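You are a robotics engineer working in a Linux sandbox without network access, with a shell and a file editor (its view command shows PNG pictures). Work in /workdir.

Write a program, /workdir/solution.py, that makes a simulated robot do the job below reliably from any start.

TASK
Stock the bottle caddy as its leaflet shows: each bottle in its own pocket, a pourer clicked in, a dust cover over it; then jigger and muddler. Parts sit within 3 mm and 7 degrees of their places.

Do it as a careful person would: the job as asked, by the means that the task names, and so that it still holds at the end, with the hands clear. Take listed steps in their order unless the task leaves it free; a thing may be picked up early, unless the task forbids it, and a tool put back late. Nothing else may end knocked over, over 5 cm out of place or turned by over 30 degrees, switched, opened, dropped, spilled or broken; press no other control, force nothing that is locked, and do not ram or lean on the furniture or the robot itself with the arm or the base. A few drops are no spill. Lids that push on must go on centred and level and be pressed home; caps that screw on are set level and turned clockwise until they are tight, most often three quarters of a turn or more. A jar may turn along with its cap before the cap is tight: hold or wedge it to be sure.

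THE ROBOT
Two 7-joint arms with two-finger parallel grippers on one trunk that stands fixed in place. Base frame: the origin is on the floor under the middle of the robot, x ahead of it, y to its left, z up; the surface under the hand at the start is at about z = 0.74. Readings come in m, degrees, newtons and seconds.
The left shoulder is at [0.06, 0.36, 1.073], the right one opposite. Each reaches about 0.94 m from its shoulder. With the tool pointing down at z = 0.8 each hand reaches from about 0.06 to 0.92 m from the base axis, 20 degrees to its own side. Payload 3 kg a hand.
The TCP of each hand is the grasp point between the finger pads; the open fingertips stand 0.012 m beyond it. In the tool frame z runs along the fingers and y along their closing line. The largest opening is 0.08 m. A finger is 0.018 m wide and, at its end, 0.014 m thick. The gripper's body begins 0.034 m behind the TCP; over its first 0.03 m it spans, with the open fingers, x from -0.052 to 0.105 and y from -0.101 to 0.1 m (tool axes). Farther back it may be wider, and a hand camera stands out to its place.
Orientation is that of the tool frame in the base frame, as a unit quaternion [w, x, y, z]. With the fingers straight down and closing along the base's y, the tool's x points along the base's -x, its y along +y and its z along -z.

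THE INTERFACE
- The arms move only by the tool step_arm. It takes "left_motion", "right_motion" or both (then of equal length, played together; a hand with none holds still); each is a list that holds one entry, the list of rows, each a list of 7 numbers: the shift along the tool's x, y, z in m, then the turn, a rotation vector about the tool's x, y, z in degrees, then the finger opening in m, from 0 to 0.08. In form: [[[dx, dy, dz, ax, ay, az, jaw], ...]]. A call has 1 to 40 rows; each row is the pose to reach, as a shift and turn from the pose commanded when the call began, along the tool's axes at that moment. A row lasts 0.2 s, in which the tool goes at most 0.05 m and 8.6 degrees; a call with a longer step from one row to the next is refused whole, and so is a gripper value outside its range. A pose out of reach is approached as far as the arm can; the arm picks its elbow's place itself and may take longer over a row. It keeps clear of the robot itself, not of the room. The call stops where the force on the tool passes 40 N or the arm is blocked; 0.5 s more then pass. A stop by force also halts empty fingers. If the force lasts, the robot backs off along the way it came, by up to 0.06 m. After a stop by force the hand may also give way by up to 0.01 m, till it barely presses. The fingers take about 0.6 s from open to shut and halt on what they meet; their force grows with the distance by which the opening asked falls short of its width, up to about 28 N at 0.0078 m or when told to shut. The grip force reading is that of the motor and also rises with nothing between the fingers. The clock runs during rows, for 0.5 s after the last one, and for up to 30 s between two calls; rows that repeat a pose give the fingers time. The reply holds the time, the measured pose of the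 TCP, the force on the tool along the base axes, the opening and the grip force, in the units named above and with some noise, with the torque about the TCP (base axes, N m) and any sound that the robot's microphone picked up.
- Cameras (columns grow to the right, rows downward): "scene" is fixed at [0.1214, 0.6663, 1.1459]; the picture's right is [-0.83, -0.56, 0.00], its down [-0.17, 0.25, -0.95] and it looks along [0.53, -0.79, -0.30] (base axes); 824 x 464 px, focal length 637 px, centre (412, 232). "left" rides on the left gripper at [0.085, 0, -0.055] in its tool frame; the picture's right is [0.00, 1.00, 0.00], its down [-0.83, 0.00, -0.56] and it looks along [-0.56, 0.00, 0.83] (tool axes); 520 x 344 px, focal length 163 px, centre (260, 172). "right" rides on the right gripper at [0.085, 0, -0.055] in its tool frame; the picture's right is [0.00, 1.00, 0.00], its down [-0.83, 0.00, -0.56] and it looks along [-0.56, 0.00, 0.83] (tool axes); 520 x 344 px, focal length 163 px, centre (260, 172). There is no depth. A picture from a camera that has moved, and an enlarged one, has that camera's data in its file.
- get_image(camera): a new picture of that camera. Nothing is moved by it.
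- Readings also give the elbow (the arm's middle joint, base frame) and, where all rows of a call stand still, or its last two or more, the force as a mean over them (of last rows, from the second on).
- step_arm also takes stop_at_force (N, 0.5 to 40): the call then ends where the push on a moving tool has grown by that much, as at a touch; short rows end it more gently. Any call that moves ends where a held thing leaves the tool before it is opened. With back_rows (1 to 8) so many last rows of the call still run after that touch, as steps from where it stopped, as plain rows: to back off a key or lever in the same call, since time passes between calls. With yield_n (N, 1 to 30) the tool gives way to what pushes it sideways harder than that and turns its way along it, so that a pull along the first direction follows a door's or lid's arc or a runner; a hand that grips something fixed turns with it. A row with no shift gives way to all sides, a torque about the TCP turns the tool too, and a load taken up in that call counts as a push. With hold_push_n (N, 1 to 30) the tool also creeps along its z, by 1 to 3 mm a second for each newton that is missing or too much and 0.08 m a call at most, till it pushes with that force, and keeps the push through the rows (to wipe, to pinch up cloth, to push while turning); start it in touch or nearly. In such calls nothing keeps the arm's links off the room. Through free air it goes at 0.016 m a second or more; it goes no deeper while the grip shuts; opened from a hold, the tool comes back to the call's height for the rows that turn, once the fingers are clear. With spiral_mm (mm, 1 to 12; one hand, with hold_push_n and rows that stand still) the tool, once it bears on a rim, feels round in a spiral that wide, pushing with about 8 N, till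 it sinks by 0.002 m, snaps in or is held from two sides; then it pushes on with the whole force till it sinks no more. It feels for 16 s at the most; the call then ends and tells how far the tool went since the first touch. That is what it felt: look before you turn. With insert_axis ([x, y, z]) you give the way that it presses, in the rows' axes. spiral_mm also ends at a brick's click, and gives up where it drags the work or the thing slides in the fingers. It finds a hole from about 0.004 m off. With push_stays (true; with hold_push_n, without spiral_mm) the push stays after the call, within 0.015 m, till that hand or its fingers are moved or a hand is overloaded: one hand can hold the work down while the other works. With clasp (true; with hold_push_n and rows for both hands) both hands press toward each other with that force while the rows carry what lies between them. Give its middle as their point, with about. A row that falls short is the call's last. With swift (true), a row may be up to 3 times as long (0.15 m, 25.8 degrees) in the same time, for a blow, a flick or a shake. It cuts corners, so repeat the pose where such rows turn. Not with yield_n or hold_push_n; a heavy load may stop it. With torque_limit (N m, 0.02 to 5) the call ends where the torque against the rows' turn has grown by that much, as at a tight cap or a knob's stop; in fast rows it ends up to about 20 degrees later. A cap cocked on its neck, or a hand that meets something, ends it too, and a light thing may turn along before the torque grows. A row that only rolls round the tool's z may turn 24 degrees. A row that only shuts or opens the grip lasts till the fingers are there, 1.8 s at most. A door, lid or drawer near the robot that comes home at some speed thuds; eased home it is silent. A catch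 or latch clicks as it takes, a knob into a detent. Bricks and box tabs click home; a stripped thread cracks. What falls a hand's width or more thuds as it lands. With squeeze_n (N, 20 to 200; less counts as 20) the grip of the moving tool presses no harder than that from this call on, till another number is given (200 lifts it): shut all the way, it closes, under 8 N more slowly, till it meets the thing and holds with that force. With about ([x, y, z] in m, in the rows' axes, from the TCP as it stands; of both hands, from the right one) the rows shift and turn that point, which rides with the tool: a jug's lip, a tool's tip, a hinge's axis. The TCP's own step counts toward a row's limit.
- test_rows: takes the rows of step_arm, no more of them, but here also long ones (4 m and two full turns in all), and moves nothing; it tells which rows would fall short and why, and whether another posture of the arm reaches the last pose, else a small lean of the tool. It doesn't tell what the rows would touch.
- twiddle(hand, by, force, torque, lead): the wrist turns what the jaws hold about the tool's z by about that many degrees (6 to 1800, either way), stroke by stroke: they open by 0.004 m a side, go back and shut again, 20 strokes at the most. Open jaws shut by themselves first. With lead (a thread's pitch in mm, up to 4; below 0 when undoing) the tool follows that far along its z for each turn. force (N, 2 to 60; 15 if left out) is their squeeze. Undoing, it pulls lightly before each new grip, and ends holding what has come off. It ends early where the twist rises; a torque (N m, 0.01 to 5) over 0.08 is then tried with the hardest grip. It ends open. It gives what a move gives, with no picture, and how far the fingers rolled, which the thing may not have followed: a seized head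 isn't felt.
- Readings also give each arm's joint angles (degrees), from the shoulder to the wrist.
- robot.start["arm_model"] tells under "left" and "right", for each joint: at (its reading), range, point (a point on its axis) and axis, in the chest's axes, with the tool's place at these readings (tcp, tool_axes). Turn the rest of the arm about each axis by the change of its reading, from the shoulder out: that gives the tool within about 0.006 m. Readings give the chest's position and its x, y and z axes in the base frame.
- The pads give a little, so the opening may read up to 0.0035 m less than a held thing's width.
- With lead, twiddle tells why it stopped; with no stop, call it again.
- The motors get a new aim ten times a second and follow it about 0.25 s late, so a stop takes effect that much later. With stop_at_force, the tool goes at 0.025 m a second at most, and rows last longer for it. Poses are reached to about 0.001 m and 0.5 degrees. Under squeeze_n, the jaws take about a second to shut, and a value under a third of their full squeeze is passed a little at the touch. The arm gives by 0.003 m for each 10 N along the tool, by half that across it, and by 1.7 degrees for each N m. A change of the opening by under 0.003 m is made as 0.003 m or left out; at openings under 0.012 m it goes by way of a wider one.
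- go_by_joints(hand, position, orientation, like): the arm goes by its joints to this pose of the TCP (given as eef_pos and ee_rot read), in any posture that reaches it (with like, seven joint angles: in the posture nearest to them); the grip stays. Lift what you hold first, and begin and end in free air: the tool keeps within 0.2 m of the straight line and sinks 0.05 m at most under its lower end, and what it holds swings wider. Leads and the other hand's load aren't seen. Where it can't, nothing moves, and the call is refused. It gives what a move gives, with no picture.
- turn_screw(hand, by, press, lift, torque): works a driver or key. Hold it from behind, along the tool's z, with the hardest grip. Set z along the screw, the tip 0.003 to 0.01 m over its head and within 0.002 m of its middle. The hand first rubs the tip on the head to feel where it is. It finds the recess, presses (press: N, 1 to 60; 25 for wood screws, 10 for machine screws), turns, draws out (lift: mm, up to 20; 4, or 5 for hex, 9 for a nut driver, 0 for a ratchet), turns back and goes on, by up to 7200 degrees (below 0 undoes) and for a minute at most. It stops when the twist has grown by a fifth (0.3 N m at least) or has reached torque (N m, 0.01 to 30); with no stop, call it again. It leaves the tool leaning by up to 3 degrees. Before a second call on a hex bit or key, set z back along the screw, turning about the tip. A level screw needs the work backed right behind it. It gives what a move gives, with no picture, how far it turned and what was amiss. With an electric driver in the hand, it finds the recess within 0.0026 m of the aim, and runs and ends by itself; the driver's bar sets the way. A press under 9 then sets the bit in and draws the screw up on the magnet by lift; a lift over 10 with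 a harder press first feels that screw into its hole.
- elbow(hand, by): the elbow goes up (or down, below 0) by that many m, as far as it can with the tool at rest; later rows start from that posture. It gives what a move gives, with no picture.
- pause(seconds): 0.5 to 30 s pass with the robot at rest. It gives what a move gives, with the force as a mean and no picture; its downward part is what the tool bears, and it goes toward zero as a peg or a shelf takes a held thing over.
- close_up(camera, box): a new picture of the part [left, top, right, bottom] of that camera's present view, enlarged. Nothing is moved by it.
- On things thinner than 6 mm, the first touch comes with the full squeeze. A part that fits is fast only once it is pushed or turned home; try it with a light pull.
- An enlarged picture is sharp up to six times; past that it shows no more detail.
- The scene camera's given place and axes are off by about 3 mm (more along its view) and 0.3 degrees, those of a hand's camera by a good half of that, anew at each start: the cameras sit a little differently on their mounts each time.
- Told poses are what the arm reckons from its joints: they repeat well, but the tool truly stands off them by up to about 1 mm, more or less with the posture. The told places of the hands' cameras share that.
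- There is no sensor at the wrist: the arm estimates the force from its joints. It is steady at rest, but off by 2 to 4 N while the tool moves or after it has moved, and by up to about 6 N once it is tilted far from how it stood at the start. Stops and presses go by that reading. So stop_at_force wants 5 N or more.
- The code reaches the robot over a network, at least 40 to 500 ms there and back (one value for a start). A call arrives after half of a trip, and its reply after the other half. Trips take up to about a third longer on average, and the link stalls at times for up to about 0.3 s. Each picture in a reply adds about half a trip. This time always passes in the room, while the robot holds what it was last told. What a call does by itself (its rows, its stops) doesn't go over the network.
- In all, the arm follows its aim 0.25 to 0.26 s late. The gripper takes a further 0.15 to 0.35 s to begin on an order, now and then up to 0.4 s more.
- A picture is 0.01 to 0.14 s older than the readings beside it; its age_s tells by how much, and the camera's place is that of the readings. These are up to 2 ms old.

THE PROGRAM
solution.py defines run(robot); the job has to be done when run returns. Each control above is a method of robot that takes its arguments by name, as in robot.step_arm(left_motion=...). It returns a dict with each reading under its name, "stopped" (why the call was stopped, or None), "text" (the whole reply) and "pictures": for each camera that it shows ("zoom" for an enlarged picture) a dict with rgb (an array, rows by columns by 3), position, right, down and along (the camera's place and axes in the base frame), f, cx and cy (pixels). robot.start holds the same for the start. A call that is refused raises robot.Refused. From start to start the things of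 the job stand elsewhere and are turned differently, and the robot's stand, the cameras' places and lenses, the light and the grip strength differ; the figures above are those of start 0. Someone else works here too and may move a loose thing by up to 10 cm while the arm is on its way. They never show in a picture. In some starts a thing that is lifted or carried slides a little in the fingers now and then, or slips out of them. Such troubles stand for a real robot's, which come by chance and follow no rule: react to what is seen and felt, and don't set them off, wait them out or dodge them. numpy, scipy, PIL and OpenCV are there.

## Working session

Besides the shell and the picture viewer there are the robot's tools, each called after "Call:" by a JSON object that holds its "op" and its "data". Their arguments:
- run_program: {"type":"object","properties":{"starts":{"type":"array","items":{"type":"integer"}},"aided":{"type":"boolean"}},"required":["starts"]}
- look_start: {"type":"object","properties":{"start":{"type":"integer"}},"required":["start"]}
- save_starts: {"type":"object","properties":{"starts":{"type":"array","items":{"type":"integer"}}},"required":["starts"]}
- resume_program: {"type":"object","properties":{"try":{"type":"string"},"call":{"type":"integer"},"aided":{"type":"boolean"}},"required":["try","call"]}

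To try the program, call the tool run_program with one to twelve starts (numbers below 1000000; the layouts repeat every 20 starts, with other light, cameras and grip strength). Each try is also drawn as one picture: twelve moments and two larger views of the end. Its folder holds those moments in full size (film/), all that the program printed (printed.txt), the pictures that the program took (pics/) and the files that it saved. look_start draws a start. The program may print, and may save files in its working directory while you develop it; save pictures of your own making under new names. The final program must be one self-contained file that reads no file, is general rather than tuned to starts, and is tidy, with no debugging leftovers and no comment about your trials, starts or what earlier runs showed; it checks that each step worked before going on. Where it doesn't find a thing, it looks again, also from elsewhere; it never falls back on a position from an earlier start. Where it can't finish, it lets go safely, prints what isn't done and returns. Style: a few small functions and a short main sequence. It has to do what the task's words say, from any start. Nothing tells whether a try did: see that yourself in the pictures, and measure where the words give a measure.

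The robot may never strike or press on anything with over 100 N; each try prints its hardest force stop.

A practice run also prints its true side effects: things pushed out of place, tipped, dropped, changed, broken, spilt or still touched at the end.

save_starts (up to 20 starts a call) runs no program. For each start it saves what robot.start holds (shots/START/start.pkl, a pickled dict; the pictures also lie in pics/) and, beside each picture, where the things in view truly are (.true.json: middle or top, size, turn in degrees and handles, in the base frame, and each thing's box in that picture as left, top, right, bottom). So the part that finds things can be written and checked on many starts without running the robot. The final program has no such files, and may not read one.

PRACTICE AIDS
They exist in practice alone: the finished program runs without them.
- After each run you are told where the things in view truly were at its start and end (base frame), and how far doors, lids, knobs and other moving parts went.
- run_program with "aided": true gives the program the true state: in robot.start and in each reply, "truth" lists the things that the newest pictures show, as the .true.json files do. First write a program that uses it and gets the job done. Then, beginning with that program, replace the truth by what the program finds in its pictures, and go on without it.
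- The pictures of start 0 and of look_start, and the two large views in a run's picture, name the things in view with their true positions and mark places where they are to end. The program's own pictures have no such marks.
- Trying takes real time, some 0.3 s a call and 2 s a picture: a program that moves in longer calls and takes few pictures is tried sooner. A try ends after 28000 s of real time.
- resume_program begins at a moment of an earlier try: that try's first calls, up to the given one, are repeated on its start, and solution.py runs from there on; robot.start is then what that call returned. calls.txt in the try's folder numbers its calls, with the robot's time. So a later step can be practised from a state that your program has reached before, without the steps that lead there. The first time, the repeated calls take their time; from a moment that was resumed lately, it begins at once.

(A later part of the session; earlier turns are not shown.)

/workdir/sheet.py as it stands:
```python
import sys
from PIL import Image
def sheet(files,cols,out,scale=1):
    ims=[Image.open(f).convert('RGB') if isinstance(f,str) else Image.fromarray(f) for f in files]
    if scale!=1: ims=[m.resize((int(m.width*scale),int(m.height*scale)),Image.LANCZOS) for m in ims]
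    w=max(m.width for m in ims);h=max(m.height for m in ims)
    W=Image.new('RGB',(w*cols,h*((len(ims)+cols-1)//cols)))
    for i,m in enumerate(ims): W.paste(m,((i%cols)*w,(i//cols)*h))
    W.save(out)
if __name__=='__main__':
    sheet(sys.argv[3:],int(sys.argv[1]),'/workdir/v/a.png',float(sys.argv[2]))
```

View /workdir/v/a.png

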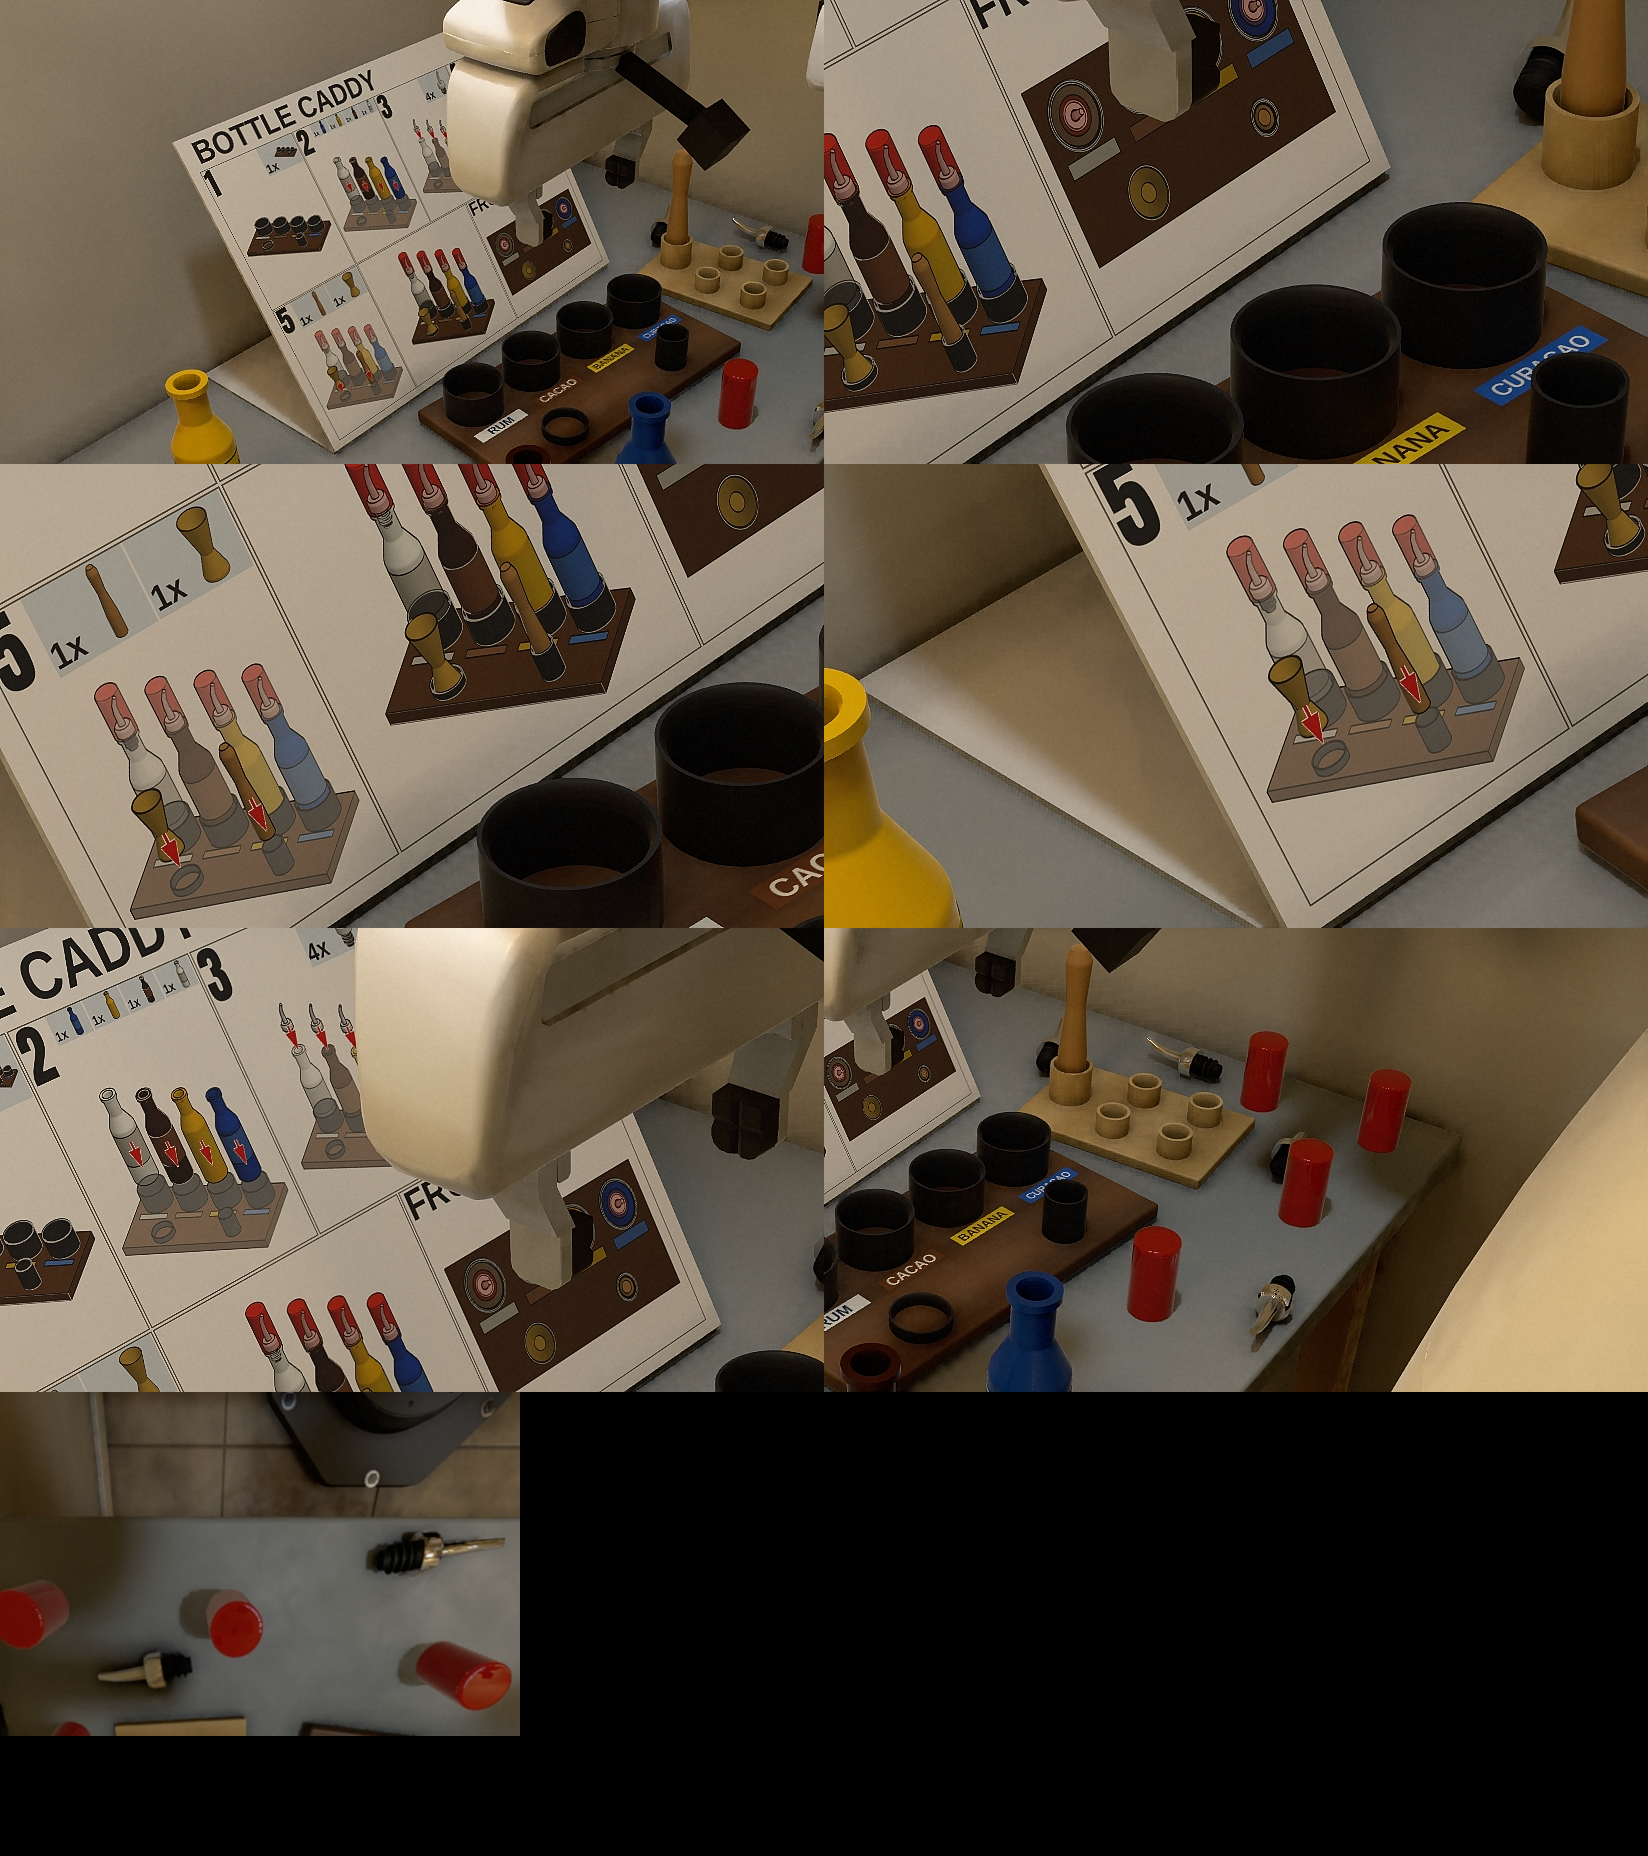

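```bash
cd /workdir; ls; cat > lib0.py <<'E'
import numpy as np, pickle
from scipy.spatial.transform import Rotation as Rot
def rot_of(q): return Rot.from_quat([q[1],q[2],q[3],q[0]]).as_matrix()
def quat_of(R):
    x,y,z,w=Rot.from_matrix(R).as_quat(); return [float(w),float(x),float(y),float(z)]
DOWN=np.diag([-1.,1.,-1.])
def Rz(d): return Rot.from_euler('z',d,degrees=True).as_matrix()
def Ry(d): return Rot.from_euler('y',d,degrees=True).as_matrix()
def Rx(d): return Rot.from_euler('x',d,degrees=True).as_matrix()
class Arm:
    def __init__(s,robot,h):
        s.robot=robot;s.h=h;s.read(robot.start);s.p=s.mp.copy();s.R=s.mR.copy();s.jaw=robot.start[h+'_gripper_width']
    def read(s,r):
        s.last=r;s.mp=np.array(r[s.h+'_eef_pos']);s.mR=rot_of(r[s.h+'_ee_rot']);s.q=np.array(r[s.h+'_joint angles']);s.F=np.array(r[s.h+'_force']);s.w=r[s.h+'_gripper_width']
    def go(s,p=None,R=None,jaw=None,v=0.04,w=8,hold=0,**kw):
        p=s.p if p is None else np.array(p,float);R=s.R if R is None else R
        if jaw is not None: s.jaw=jaw
        rv=Rot.from_matrix(s.R.T@R).as_rotvec(degrees=True)
        n=max(1,int(np.ceil(max(np.linalg.norm(p-s.p)/v,np.linalg.norm(rv)/w))))
        assert n+hold<=40
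        d=s.R.T@(p-s.p)
        rows=[[*map(float,d*k/n),*map(float,rv*k/n),s.jaw] for k in range(1,n+1)]
        rows+=[rows[-1]]*hold
        r=s.robot.step_arm(**{s.h+'_motion':[rows]},**kw);s.read(r)
        e=np.linalg.norm(s.mp-p);a=np.degrees(Rot.from_matrix(s.mR.T@R).magnitude())
        print(s.h,'go',np.round(p,4),'->',s.mp,'err %.4f %.2f'%(e,a),'F',s.F,'w',s.w,'q',s.q,'stop',r['stopped'],'t',r['clock'])
        extra=[l for l in r['text'].split('\n') if not l.startswith(('left_','right_','chest','clock')) and 'joints allow' not in l]
        if extra: print('    ',extra)
        if r['stopped'] or e>0.004 or a>2: s.p=s.mp.copy();s.R=s.mR.copy()
        else: s.p=p;s.R=R
        return r
E
cat > probe.py <<'E'
def run(robot):
    L=Arm(robot,'left');R=Arm(robot,'right')
    L.go([0.4,0.35,1.15])
    R.go([0.45,-0.14,1.15])
    robot.get_image(camera='right')
    R.go([0.55,-0.14,1.05])
    robot.get_image(camera='right')
    R.go([0.55,-0.2,0.93],Ry(-20)@DOWN)
    robot.get_image(camera='right')
    robot.close_up(camera='right',box=[130,40,390,212])
    robot.close_up(camera='scene',box=[370,130,460,210])
    robot.close_up(camera='scene',box=[330,70,440,160])
    R.go([0.45,-0.2,1.0],DOWN)
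    R.go([0.40,-0.211,0.87],DOWN)
    robot.get_image(camera='right')
    robot.close_up(camera='right',box=[210,30,310,96])
    R.go([0.33,-0.211,0.82],DOWN)
    robot.get_image(camera='right')
    robot.close_up(camera='right',box=[210,120,310,186])
    robot.close_up(camera='scene',box=[530,220,610,280])
    robot.close_up(camera='scene',box=[490,120,570,170])
    robot.get_image(camera='scene')
E
cat lib0.py probe.py > solution.py
```

```text
pics
runs
sheet.py
shots
solution.py
start0
v
```

Call:
{"op": "run_program", "data": {"starts": [5]}}

```text
start 5: the program ran to its end; ended at 13 s after 20 calls; force stops 0; side effects: none; picture: runs/003_start5/film.png
truly, at the start (base frame, m): bottle caddy middle [0.533, -0.132, 0.765], turned -98.0 degrees; white rum bottle middle [0.393, 0.228, 0.82], turned 32.0 degrees; dust cover middle [0.392, -0.179, 0.77], turned 119.0 degrees; cacao liqueur bottle middle [0.396, 0.125, 0.82], turned 49.0 degrees; dust cover middle [0.358, -0.344, 0.77], turned -142.0 degrees; banana liqueur bottle middle [0.655, 0.212, 0.82], turned 125.0 degrees; dust cover middle [0.457, -0.474, 0.77], turned -26.0 degrees; blue curacao bottle middle [0.363, 0.024, 0.82], turned 147.0 degrees; dust cover middle [0.353, -0.476, 0.77], turned 104.0 degrees; brass jigger middle [0.508, 0.142, 0.777], turned -59.0 degrees; beech muddler middle [0.583, -0.371, 0.817], turned -86.0 degrees; pourer middle [0.319, -0.211, 0.752], turned -82.0 degrees; pourer middle [0.396, -0.407, 0.753], turned -167.0 degrees; pourer middle [0.637, -0.43, 0.752], turned 110.0 degrees; pourer middle [0.537, -0.479, 0.752], turned 179.0 degrees; pourer drying block middle [0.523, -0.375, 0.76], turned -86.0 degrees
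truly, at the end (base frame, m): bottle caddy middle [0.533, -0.132, 0.765], turned -98.0 degrees; white rum bottle middle [0.393, 0.228, 0.82], turned 32.0 degrees; dust cover middle [0.392, -0.179, 0.77], turned 119.0 degrees; cacao liqueur bottle middle [0.396, 0.125, 0.82], turned 49.0 degrees; dust cover middle [0.358, -0.344, 0.77], turned -142.0 degrees; banana liqueur bottle middle [0.655, 0.212, 0.82], turned 125.0 degrees; dust cover middle [0.457, -0.474, 0.77], turned -26.0 degrees; blue curacao bottle middle [0.363, 0.024, 0.82], turned 147.0 degrees; dust cover middle [0.353, -0.476, 0.77], turned 104.0 degrees; brass jigger middle [0.508, 0.142, 0.777], turned -59.0 degrees; beech muddler middle [0.583, -0.371, 0.817], turned -86.0 degrees; pourer middle [0.319, -0.211, 0.752], turned -82.0 degrees; pourer middle [0.396, -0.407, 0.753], turned -167.0 degrees; pourer middle [0.637, -0.43, 0.752], turned 110.0 degrees; pourer middle [0.537, -0.479, 0.752], turned 179.0 degrees; pourer drying block middle [0.523, -0.375, 0.76], turned -86.0 degrees
left go [0.4  0.35 1.15] -> [0.4001 0.3496 1.15  ] err 0.0004 0.26 F [ 1.  -0.2 -0.1] w 0.08 q [ 17.9 -41.3 -12.8 143.6  -8.4  77.   10.1] stop None t 2.2
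right go [ 0.45 -0.14  1.15] -> [ 0.4494 -0.1398  1.1498] err 0.0007 0.11 F [-0.7  0.4  1.2] w 0.08 q [  3.5 -22.   22.7 128.1   8.7  72.6  22. ] stop None t 4.5
right go [ 0.55 -0.14  1.05] -> [ 0.5495 -0.1401  1.0498] err 0.0005 0.16 F [-1.2  1.9  2.4] w 0.08 q [  0.5  -0.5  23.6 122.4   0.3  58.2  23.9] stop None t 6.0
right go [ 0.55 -0.2   0.93] -> [ 0.5493 -0.1999  0.9297] err 0.0008 0.17 F [-0.9  0.1  3.1] w 0.08 q [ -2.8   3.1  18.8 145.3 -27.8  13.8  41.7] stop None t 7.5
right go [ 0.45 -0.2   1.  ] -> [ 0.4501 -0.2     0.9997] err 0.0003 0.28 F [0.6 1.4 0.3] w 0.08 q [  3.3 -17.2  19.  147.7   7.4  48.6  16.5] stop None t 9.4
right go [ 0.4   -0.211  0.87 ] -> [ 0.399  -0.2111  0.8693] err 0.0012 0.11 F [-0.8  2.2  0.2] w 0.08 q [  3.3  -5.7  21.6 161.7   5.2  23.7  20. ] stop None t 10.8
right go [ 0.33  -0.211  0.82 ] -> [ 0.3295 -0.2115  0.82  ] err 0.0007 0.00 F [-0.6  2.   1.8] w 0.08 q [  5.5  -1.9  24.8 171.9   4.6   9.8  25.7] stop None t 12.4
```

```bash
cd /workdir; ls runs/003_start5/pics/*.png; python3 sheet.py 2 1 runs/003_start5/pics/00[1-9]_*.png runs/003_start5/pics/01*.png; python3 -c "
from PIL import Image
im=Image.open('v/a.png'); im.crop((0,0,1648,464*3)).save('v/b.png'); im.crop((0,464*3,1648,im.height)).save('v/c.png')"
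```

```text
runs/003_start5/pics/000_left.png
runs/003_start5/pics/000_right.png
runs/003_start5/pics/000_scene.png
runs/003_start5/pics/003_right.png
runs/003_start5/pics/006_right.png
runs/003_start5/pics/008_right.png
runs/003_start5/pics/009_zoom.png
runs/003_start5/pics/010_zoom.png
runs/003_start5/pics/011_zoom.png
runs/003_start5/pics/014_right.png
runs/003_start5/pics/015_zoom.png
runs/003_start5/pics/018_right.png
runs/003_start5/pics/019_zoom.png
runs/003_start5/pics/020_zoom.png
runs/003_start5/pics/021_zoom.png
runs/003_start5/pics/022_scene.png
```

View /workdir/v/b.png

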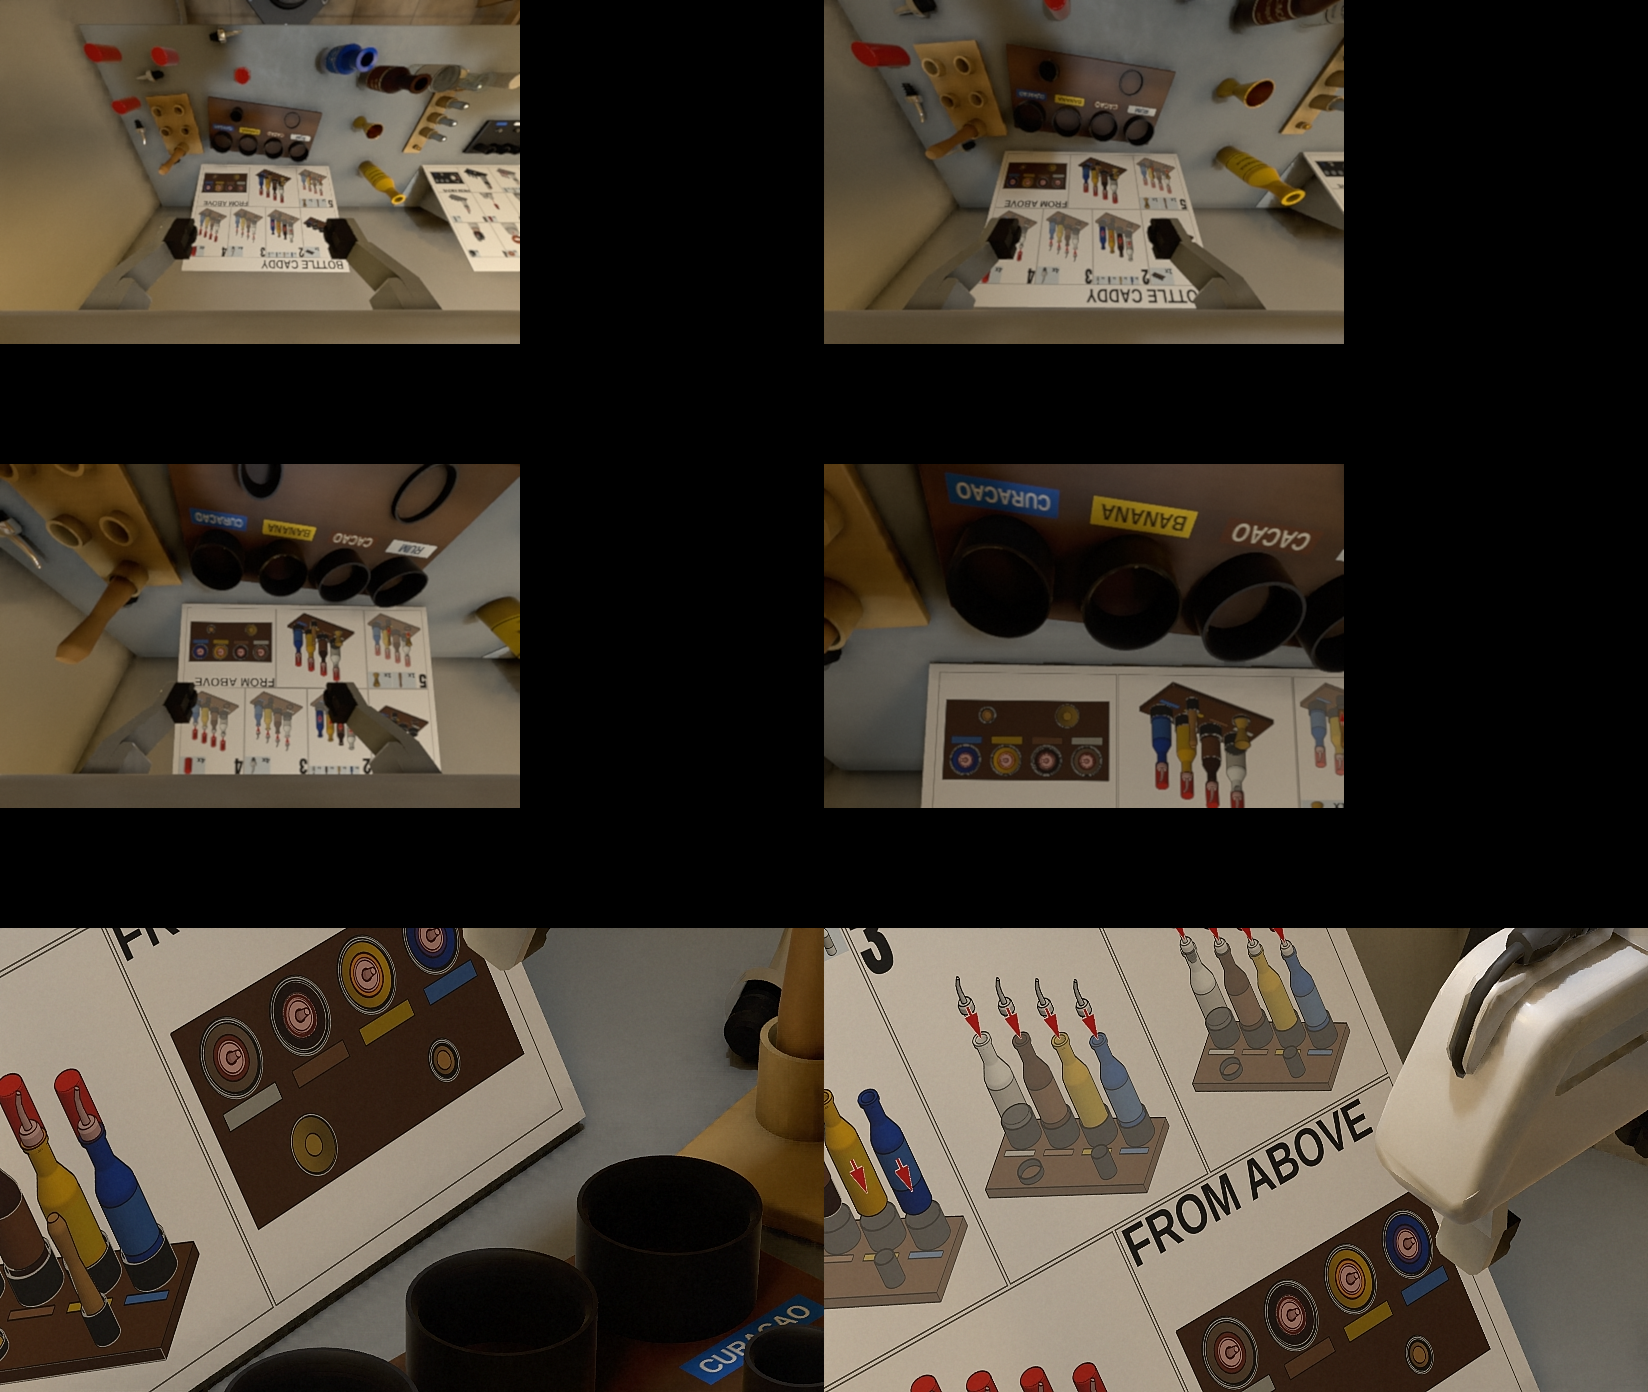

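View /workdir/v/c.png

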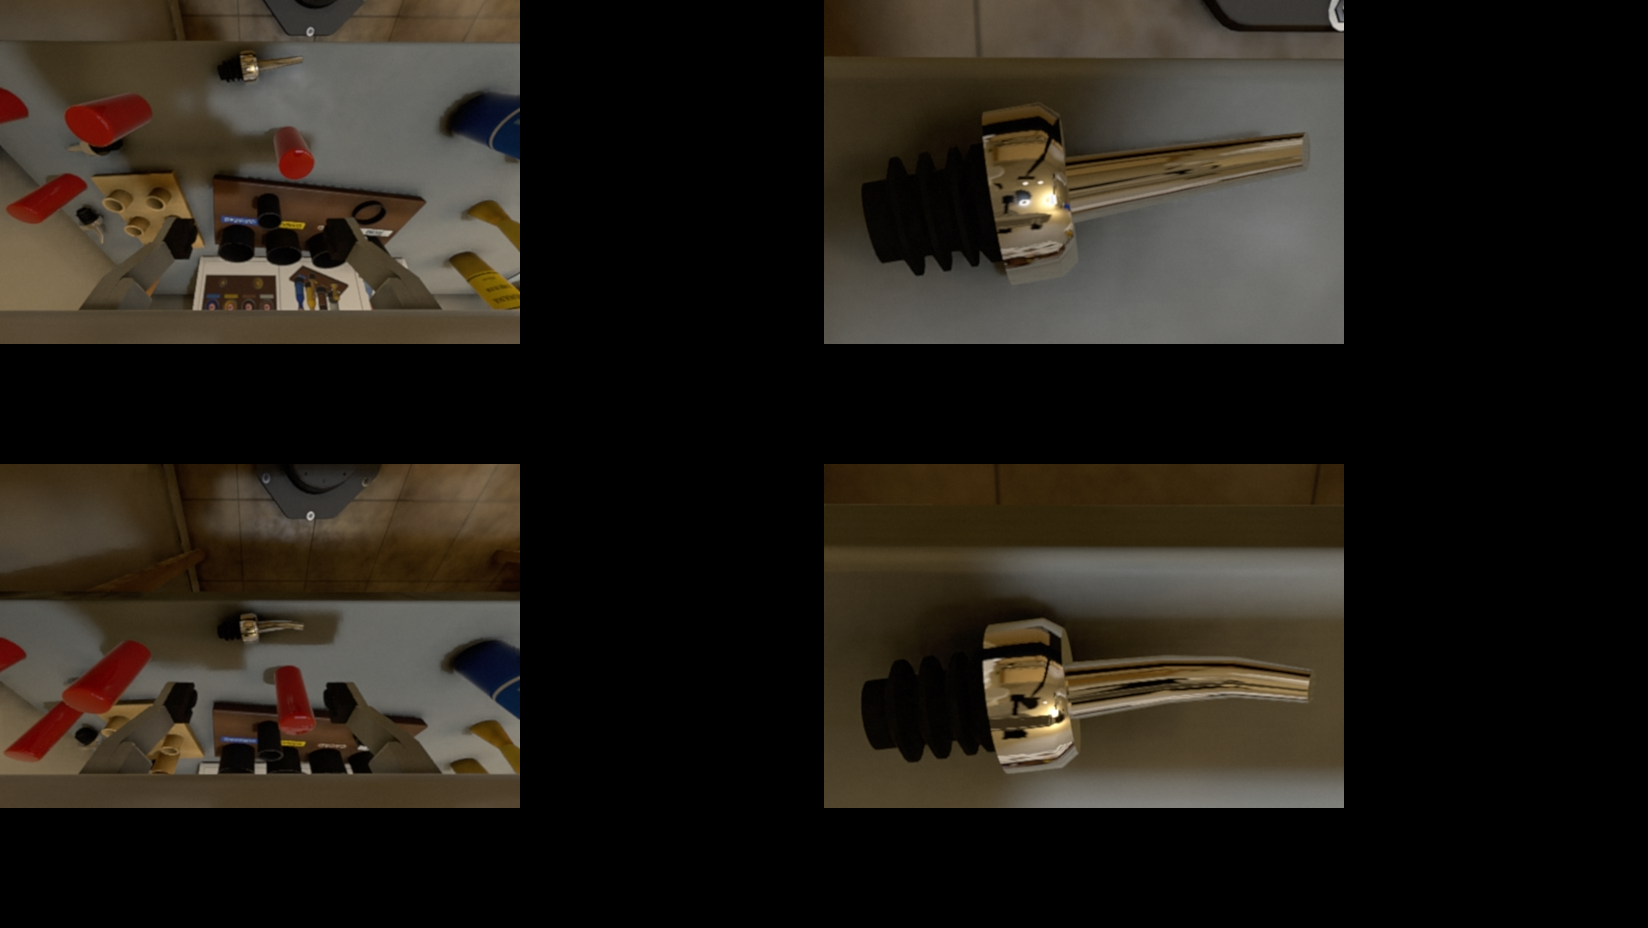

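```bash
cd /workdir
cat > probe.py <<'E'
def proj(p,X):
    d=np.array(X)-p['position']; return np.array([p['cx']+p['f']*d@p['right']/(d@p['along']),p['cy']+p['f']*d@p['down']/(d@p['along'])])
def zoom(robot,cam,X,half):
    p=robot.get_image(camera=cam)['pictures'][cam] if cam!='scene' else robot.start['pictures']['scene']
    u=proj(p,X); h=half*p['f']/np.linalg.norm(np.array(X)-p['position']); H,W=p['rgb'].shape[:2]
    w=h*W/H
    return robot.close_up(camera=cam,box=[int(max(0,u[0]-w)),int(max(0,u[1]-h)),int(min(W,u[0]+w)),int(min(H,u[1]+h))])
def run(robot):
    L=Arm(robot,'left');R=Arm(robot,'right')
    zoom(robot,'scene',[0.547,0.073,0.82],0.09)
    zoom(robot,'scene',[0.547,0.073,0.875],0.04)
    zoom(robot,'scene',[0.752,0.222,0.82],0.09)
    zoom(robot,'scene',[0.432,0.122,0.777],0.05)
    zoom(robot,'scene',[0.6,-0.403,0.817],0.085)
    zoom(robot,'scene',[0.395,-0.24,0.765],0.05)
    zoom(robot,'scene',[0.592,-0.16,0.765],0.08)
    L.go([0.4,0.35,1.15])
    R.go([0.55,-0.2,1.1])
    R.go([0.62,-0.16,1.0],Ry(30)@DOWN)
    zoom(robot,'right',[0.592,-0.16,0.765],0.11)
    R.go([0.47,-0.16,0.95],DOWN)
    zoom(robot,'right',[0.592,-0.16,0.765],0.11)
    R.go([0.47,-0.40,0.95],DOWN)
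    zoom(robot,'right',[0.54,-0.411,0.78],0.11)
    R.go([0.54,-0.40,1.0],Ry(25)@DOWN)
    zoom(robot,'right',[0.54,-0.411,0.76],0.11)
    R.go([0.47,-0.2,1.25],Ry(10)@DOWN)
    robot.get_image(camera='right')
    L.go([0.47,0.2,1.25],Ry(10)@DOWN)
    robot.get_image(camera='left')
    robot.get_image(camera='scene')
E
cat lib0.py probe.py > solution.py
```

```text
(no output)
```

Call:
{"op": "run_program", "data": {"starts": [0]}}

```text
start 0: the program ran to its end; ended at 22 s after 26 calls; force stops 0; side effects: none; picture: runs/004_start0/film.png
truly, at the start (base frame, m): bottle caddy middle [0.592, -0.16, 0.765], turned -90.0 degrees; white rum bottle middle [0.752, 0.222, 0.82], turned 124.0 degrees; dust cover middle [0.462, -0.141, 0.77], turned -12.0 degrees; cacao liqueur bottle middle [0.663, 0.102, 0.82], turned -60.0 degrees; dust cover middle [0.481, -0.298, 0.77], turned -10.0 degrees; banana liqueur bottle middle [0.547, 0.073, 0.82], turned 111.0 degrees; dust cover middle [0.676, -0.505, 0.77], turned -34.0 degrees; blue curacao bottle middle [0.401, -0.04, 0.82], turned 56.0 degrees; dust cover middle [0.406, -0.189, 0.77], turned 71.0 degrees; brass jigger middle [0.432, 0.122, 0.777], turned -76.0 degrees; beech muddler middle [0.6, -0.403, 0.817], turned -82.0 degrees; pourer middle [0.421, -0.529, 0.752], turned 146.0 degrees; pourer middle [0.379, -0.371, 0.752], turned -21.0 degrees; pourer middle [0.387, -0.298, 0.752], turned 168.0 degrees; pourer middle [0.599, -0.521, 0.752], turned -171.0 degrees; pourer drying block middle [0.54, -0.411, 0.76], turned -82.0 degrees
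truly, at the end (base frame, m): bottle caddy middle [0.592, -0.16, 0.765], turned -90.0 degrees; white rum bottle middle [0.752, 0.222, 0.82], turned 124.0 degrees; dust cover middle [0.462, -0.141, 0.77], turned -12.0 degrees; cacao liqueur bottle middle [0.663, 0.102, 0.82], turned -60.0 degrees; dust cover middle [0.481, -0.298, 0.77], turned -10.0 degrees; banana liqueur bottle middle [0.547, 0.073, 0.82], turned 111.0 degrees; dust cover middle [0.676, -0.505, 0.77], turned -34.0 degrees; blue curacao bottle middle [0.401, -0.04, 0.82], turned 56.0 degrees; dust cover middle [0.406, -0.189, 0.77], turned 71.0 degrees; brass jigger middle [0.432, 0.122, 0.777], turned -76.0 degrees; beech muddler middle [0.6, -0.403, 0.817], turned -82.0 degrees; pourer middle [0.421, -0.529, 0.752], turned 146.0 degrees; pourer middle [0.379, -0.371, 0.752], turned -21.0 degrees; pourer middle [0.387, -0.298, 0.752], turned 168.0 degrees; pourer middle [0.599, -0.521, 0.752], turned -171.0 degrees
left go [0.4  0.35 1.15] -> [0.4    0.3494 1.1499] err 0.0006 0.36 F [-0.1 -2.2  0.5] w 0.08 q [ 20.3 -41.6 -14.6 143.6  -9.7  77.3  11.4] stop None t 4.5
right go [ 0.55 -0.2   1.1 ] -> [ 0.5501 -0.2     1.0997] err 0.0003 0.16 F [-0.7 -0.5  0.3] w 0.08 q [  0.8  -7.   16.7 122.    2.   64.7  16.6] stop None t 6.6
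right go [ 0.62 -0.16  1.  ] -> [ 0.6203 -0.1608  1.0002] err 0.0009 0.38 F [0.1 1.9 0.2] w 0.08 q [ 3.5 31.3 16.8 84.   1.4 94.  19.7] stop None t 8.9
right go [ 0.47 -0.16  0.95] -> [ 0.4706 -0.1597  0.9499] err 0.0007 0.26 F [-1.9  1.1 -0.3] w 0.08 q [  5.6  -4.9  20.5 144.    2.8  40.8  24. ] stop None t 11.7
right go [ 0.47 -0.4   0.95] -> [ 0.4702 -0.4002  0.9494] err 0.0007 0.32 F [-1.4  1.9  0.4] w 0.08 q [ -7.3 -11.8   1.7 152.    0.8  40.1  -6.2] stop None t 14.2
right go [ 0.54 -0.4   1.  ] -> [ 0.5401 -0.3999  0.9998] err 0.0002 0.23 F [-2.   1.1  0.8] w 0.08 q [ -6.8   8.2   2.8 116.3  -2.1  80.5  -2.9] stop None t 16.3
right go [ 0.47 -0.2   1.25] -> [ 0.4708 -0.2004  1.2499] err 0.0009 0.39 F [0.6 1.8 0.5] w 0.08 q [  3.3 -15.1  13.8 106.6   6.4  97.6  17. ] stop None t 19.4
left go [0.47 0.2  1.25] -> [0.4701 0.1999 1.2495] err 0.0005 0.10 F [ 0.8 -0.2  0.8] w 0.08 q [ 26.9 -14.6  -6.2 106.7   2.   97.3  21.2] stop None t 21.6
```

```bash
cd /workdir; ls runs/004_start0/pics/*.png | xargs -n1 basename | tr '\n' ' '; cat > pic.py <<'E'
import json,numpy as np,cv2
from PIL import Image
def load(f):
    p=json.load(open(f.replace('.png','.json')))
    for k in ('position','right','down','along'): p[k]=np.array(p[k])
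    p['rgb']=np.array(Image.open(f).convert('RGB')); return p
def proj(p,X):
    d=np.asarray(X)-p['position']; z=d@p['along']
    return np.stack([p['cx']+p['f']*(d@p['right'])/z,p['cy']+p['f']*(d@p['down'])/z],-1)
def rect(p,o,ex,ey,nx,ny,res,grid=None):
    i,j=np.meshgrid(np.arange(nx),np.arange(ny))
    X=np.array(o)+(i[...,None]+.5)*res*np.array(ex)+(j[...,None]+.5)*res*np.array(ey)
    u=(proj(p,X)-0.5).astype(np.float32)
    im=cv2.remap(p['rgb'],u[...,0],u[...,1],cv2.INTER_CUBIC)
    im=(255*(im/255.)**0.65).astype(np.uint8)
    if grid:
        k=int(round(grid/res)); o2=im.copy()
        o2[::k]=(0,255,255);o2[:,::k]=(0,255,255); im=cv2.addWeighted(im,.7,o2,.3,0)
    return im
E
python3 - <<'E'
from pic import *
from sheet import sheet
d='runs/004_start0/pics/'
out=[]
for f,c,h in [('001',[0.547,0.073],.17),('003',[0.752,0.222],.17),('004',[0.432,0.122],.17),('005',[0.6,-0.403],.17),('006',[0.406,-0.189],.17)]:
    p=load(d+f+'_zoom.png'); v=np.array(c)-p['position'][:2]; v/=np.linalg.norm(v); ex=np.array([v[1],-v[0],0])
    out.append(rect(p,np.array([*c,0.91])-0.03*ex,ex,[0,0,-1],300,900,0.0002,0.01))
sheet(out,5,'v/a.png')
E
```

```text
000_left.png 000_right.png 000_scene.png 001_zoom.png 002_zoom.png 003_zoom.png 004_zoom.png 005_zoom.png 006_zoom.png 007_zoom.png 012_right.png 013_zoom.png 016_right.png 017_zoom.png 019_right.png 020_zoom.png 022_right.png 023_zoom.png 026_right.png 028_left.png 030_scene.png 
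```

View /workdir/v/a.png

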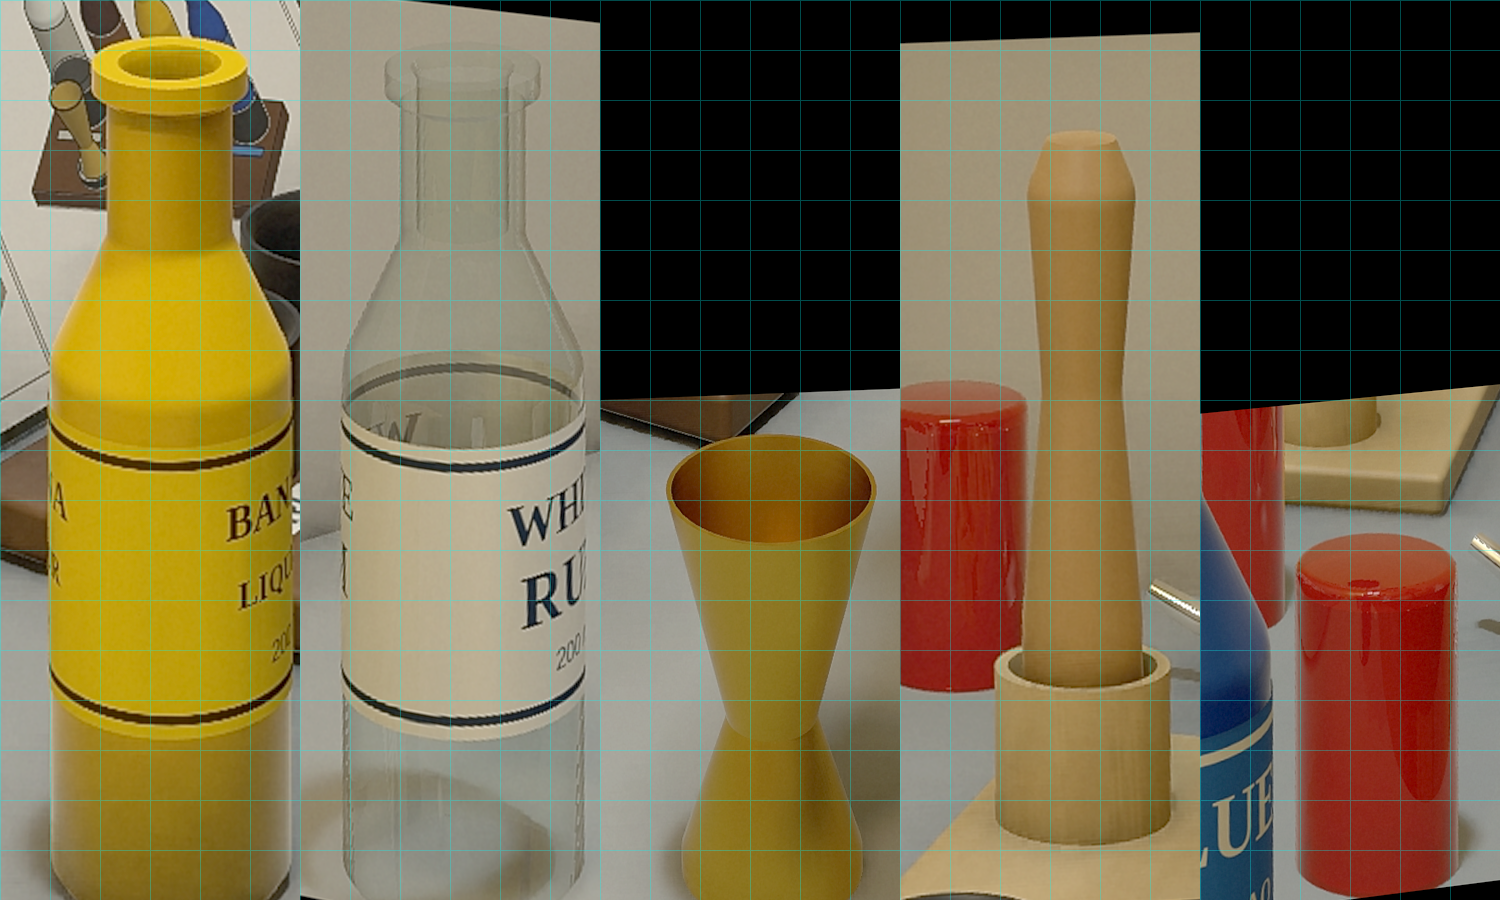

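```bash
cd /workdir; python3 - <<'E'
from pic import *
from sheet import sheet
d='runs/004_start0/pics/'
out=[]
for f,z in [('013',0.791),('017',0.791),('013',0.756),('017',0.756)]:
    p=load(d+f+'_zoom.png')
    out.append(rect(p,[0.592+0.09,-0.16+0.17,z],[0,-1,0],[-1,0,0],850,450,0.0004,0.01))
sheet(out,2,'v/a.png')
out=[]
for f in ['026_right','028_left']:
    p=load(d+f+'.png')
    out.append(rect(p,[1.0,0.6,0.74],[0,-1,0],[-1,0,0],867,533,0.0015,0.15))
sheet(out,2,'v/b.png')
E
```

```text
(no output)
```

View /workdir/v/a.png

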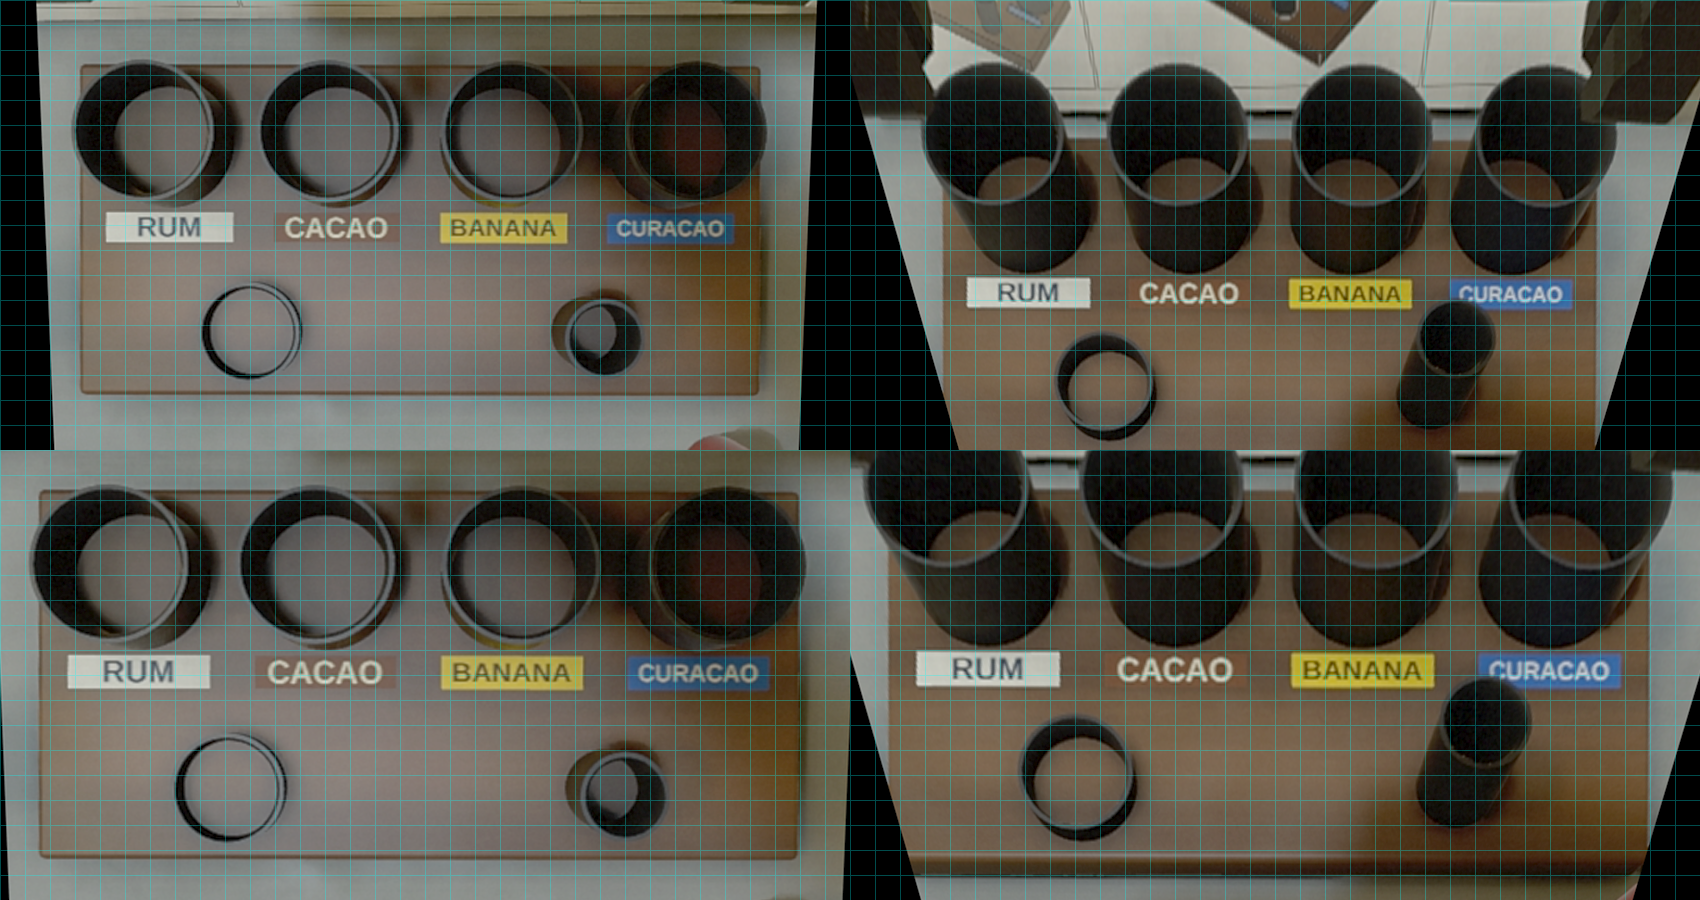

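View /workdir/v/b.png

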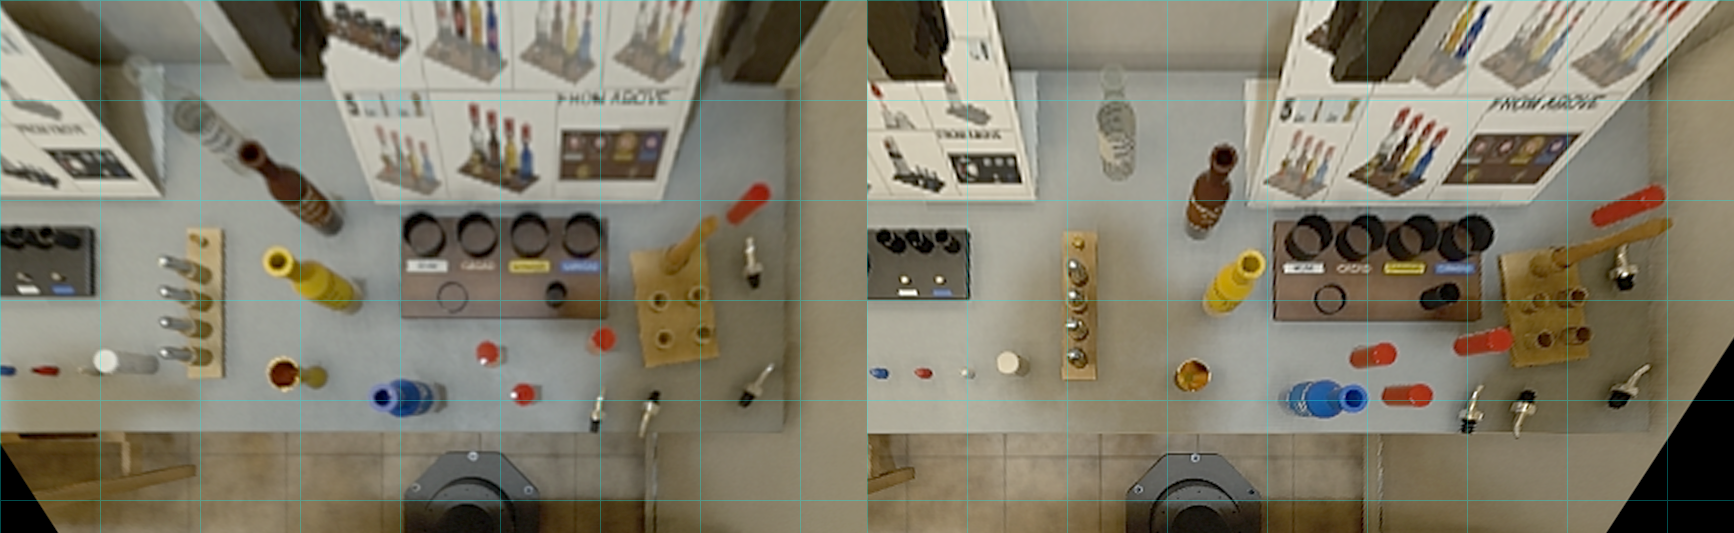

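```bash
cd /workdir
cat > probe.py <<'E'
def run(robot):
    L=Arm(robot,'left');R=Arm(robot,'right')
    c=np.array([t for t in robot.start['truth'] if t['name']=='bottle caddy'][0]['centre'])
    def look(A,cam,tilt=0,box=[130,10,390,182]):
        Rr=Ry(tilt)@DOWN
        p=np.array(cam)-Rr@np.array([0.085,0,-0.055])
        A.go([A.p[0],A.p[1],max(A.p[2],1.1)]) if A.p[2]<1.1 else None
        A.go(p,Rr,hold=1)
        if box: robot.close_up(camera=A.h,box=box)
        else: robot.get_image(camera=A.h)
    look(L,[0.4,0.25,1.3],10,None)
    look(R,[0.4,-0.25,1.3],10,None)
    B=[120,0,400,185]
    look(R,[c[0]-0.18,c[1]-0.25,1.2],10,B)
    look(R,[min(c[0]+0.0,0.68),c[1]-0.25,1.2],10,B)
    look(L,[min(c[0]+0.0,0.66),c[1]+0.3,1.2],10,B)
    look(L,[c[0]-0.18,c[1]+0.33,1.2],10,B)
    L.go([0.4,0.4,1.2],DOWN)
    look(R,[c[0]-0.14,c[1]+0.03,1.2],10,B)
E
cat lib0.py probe.py > solution.py
```

```text
(no output)
```

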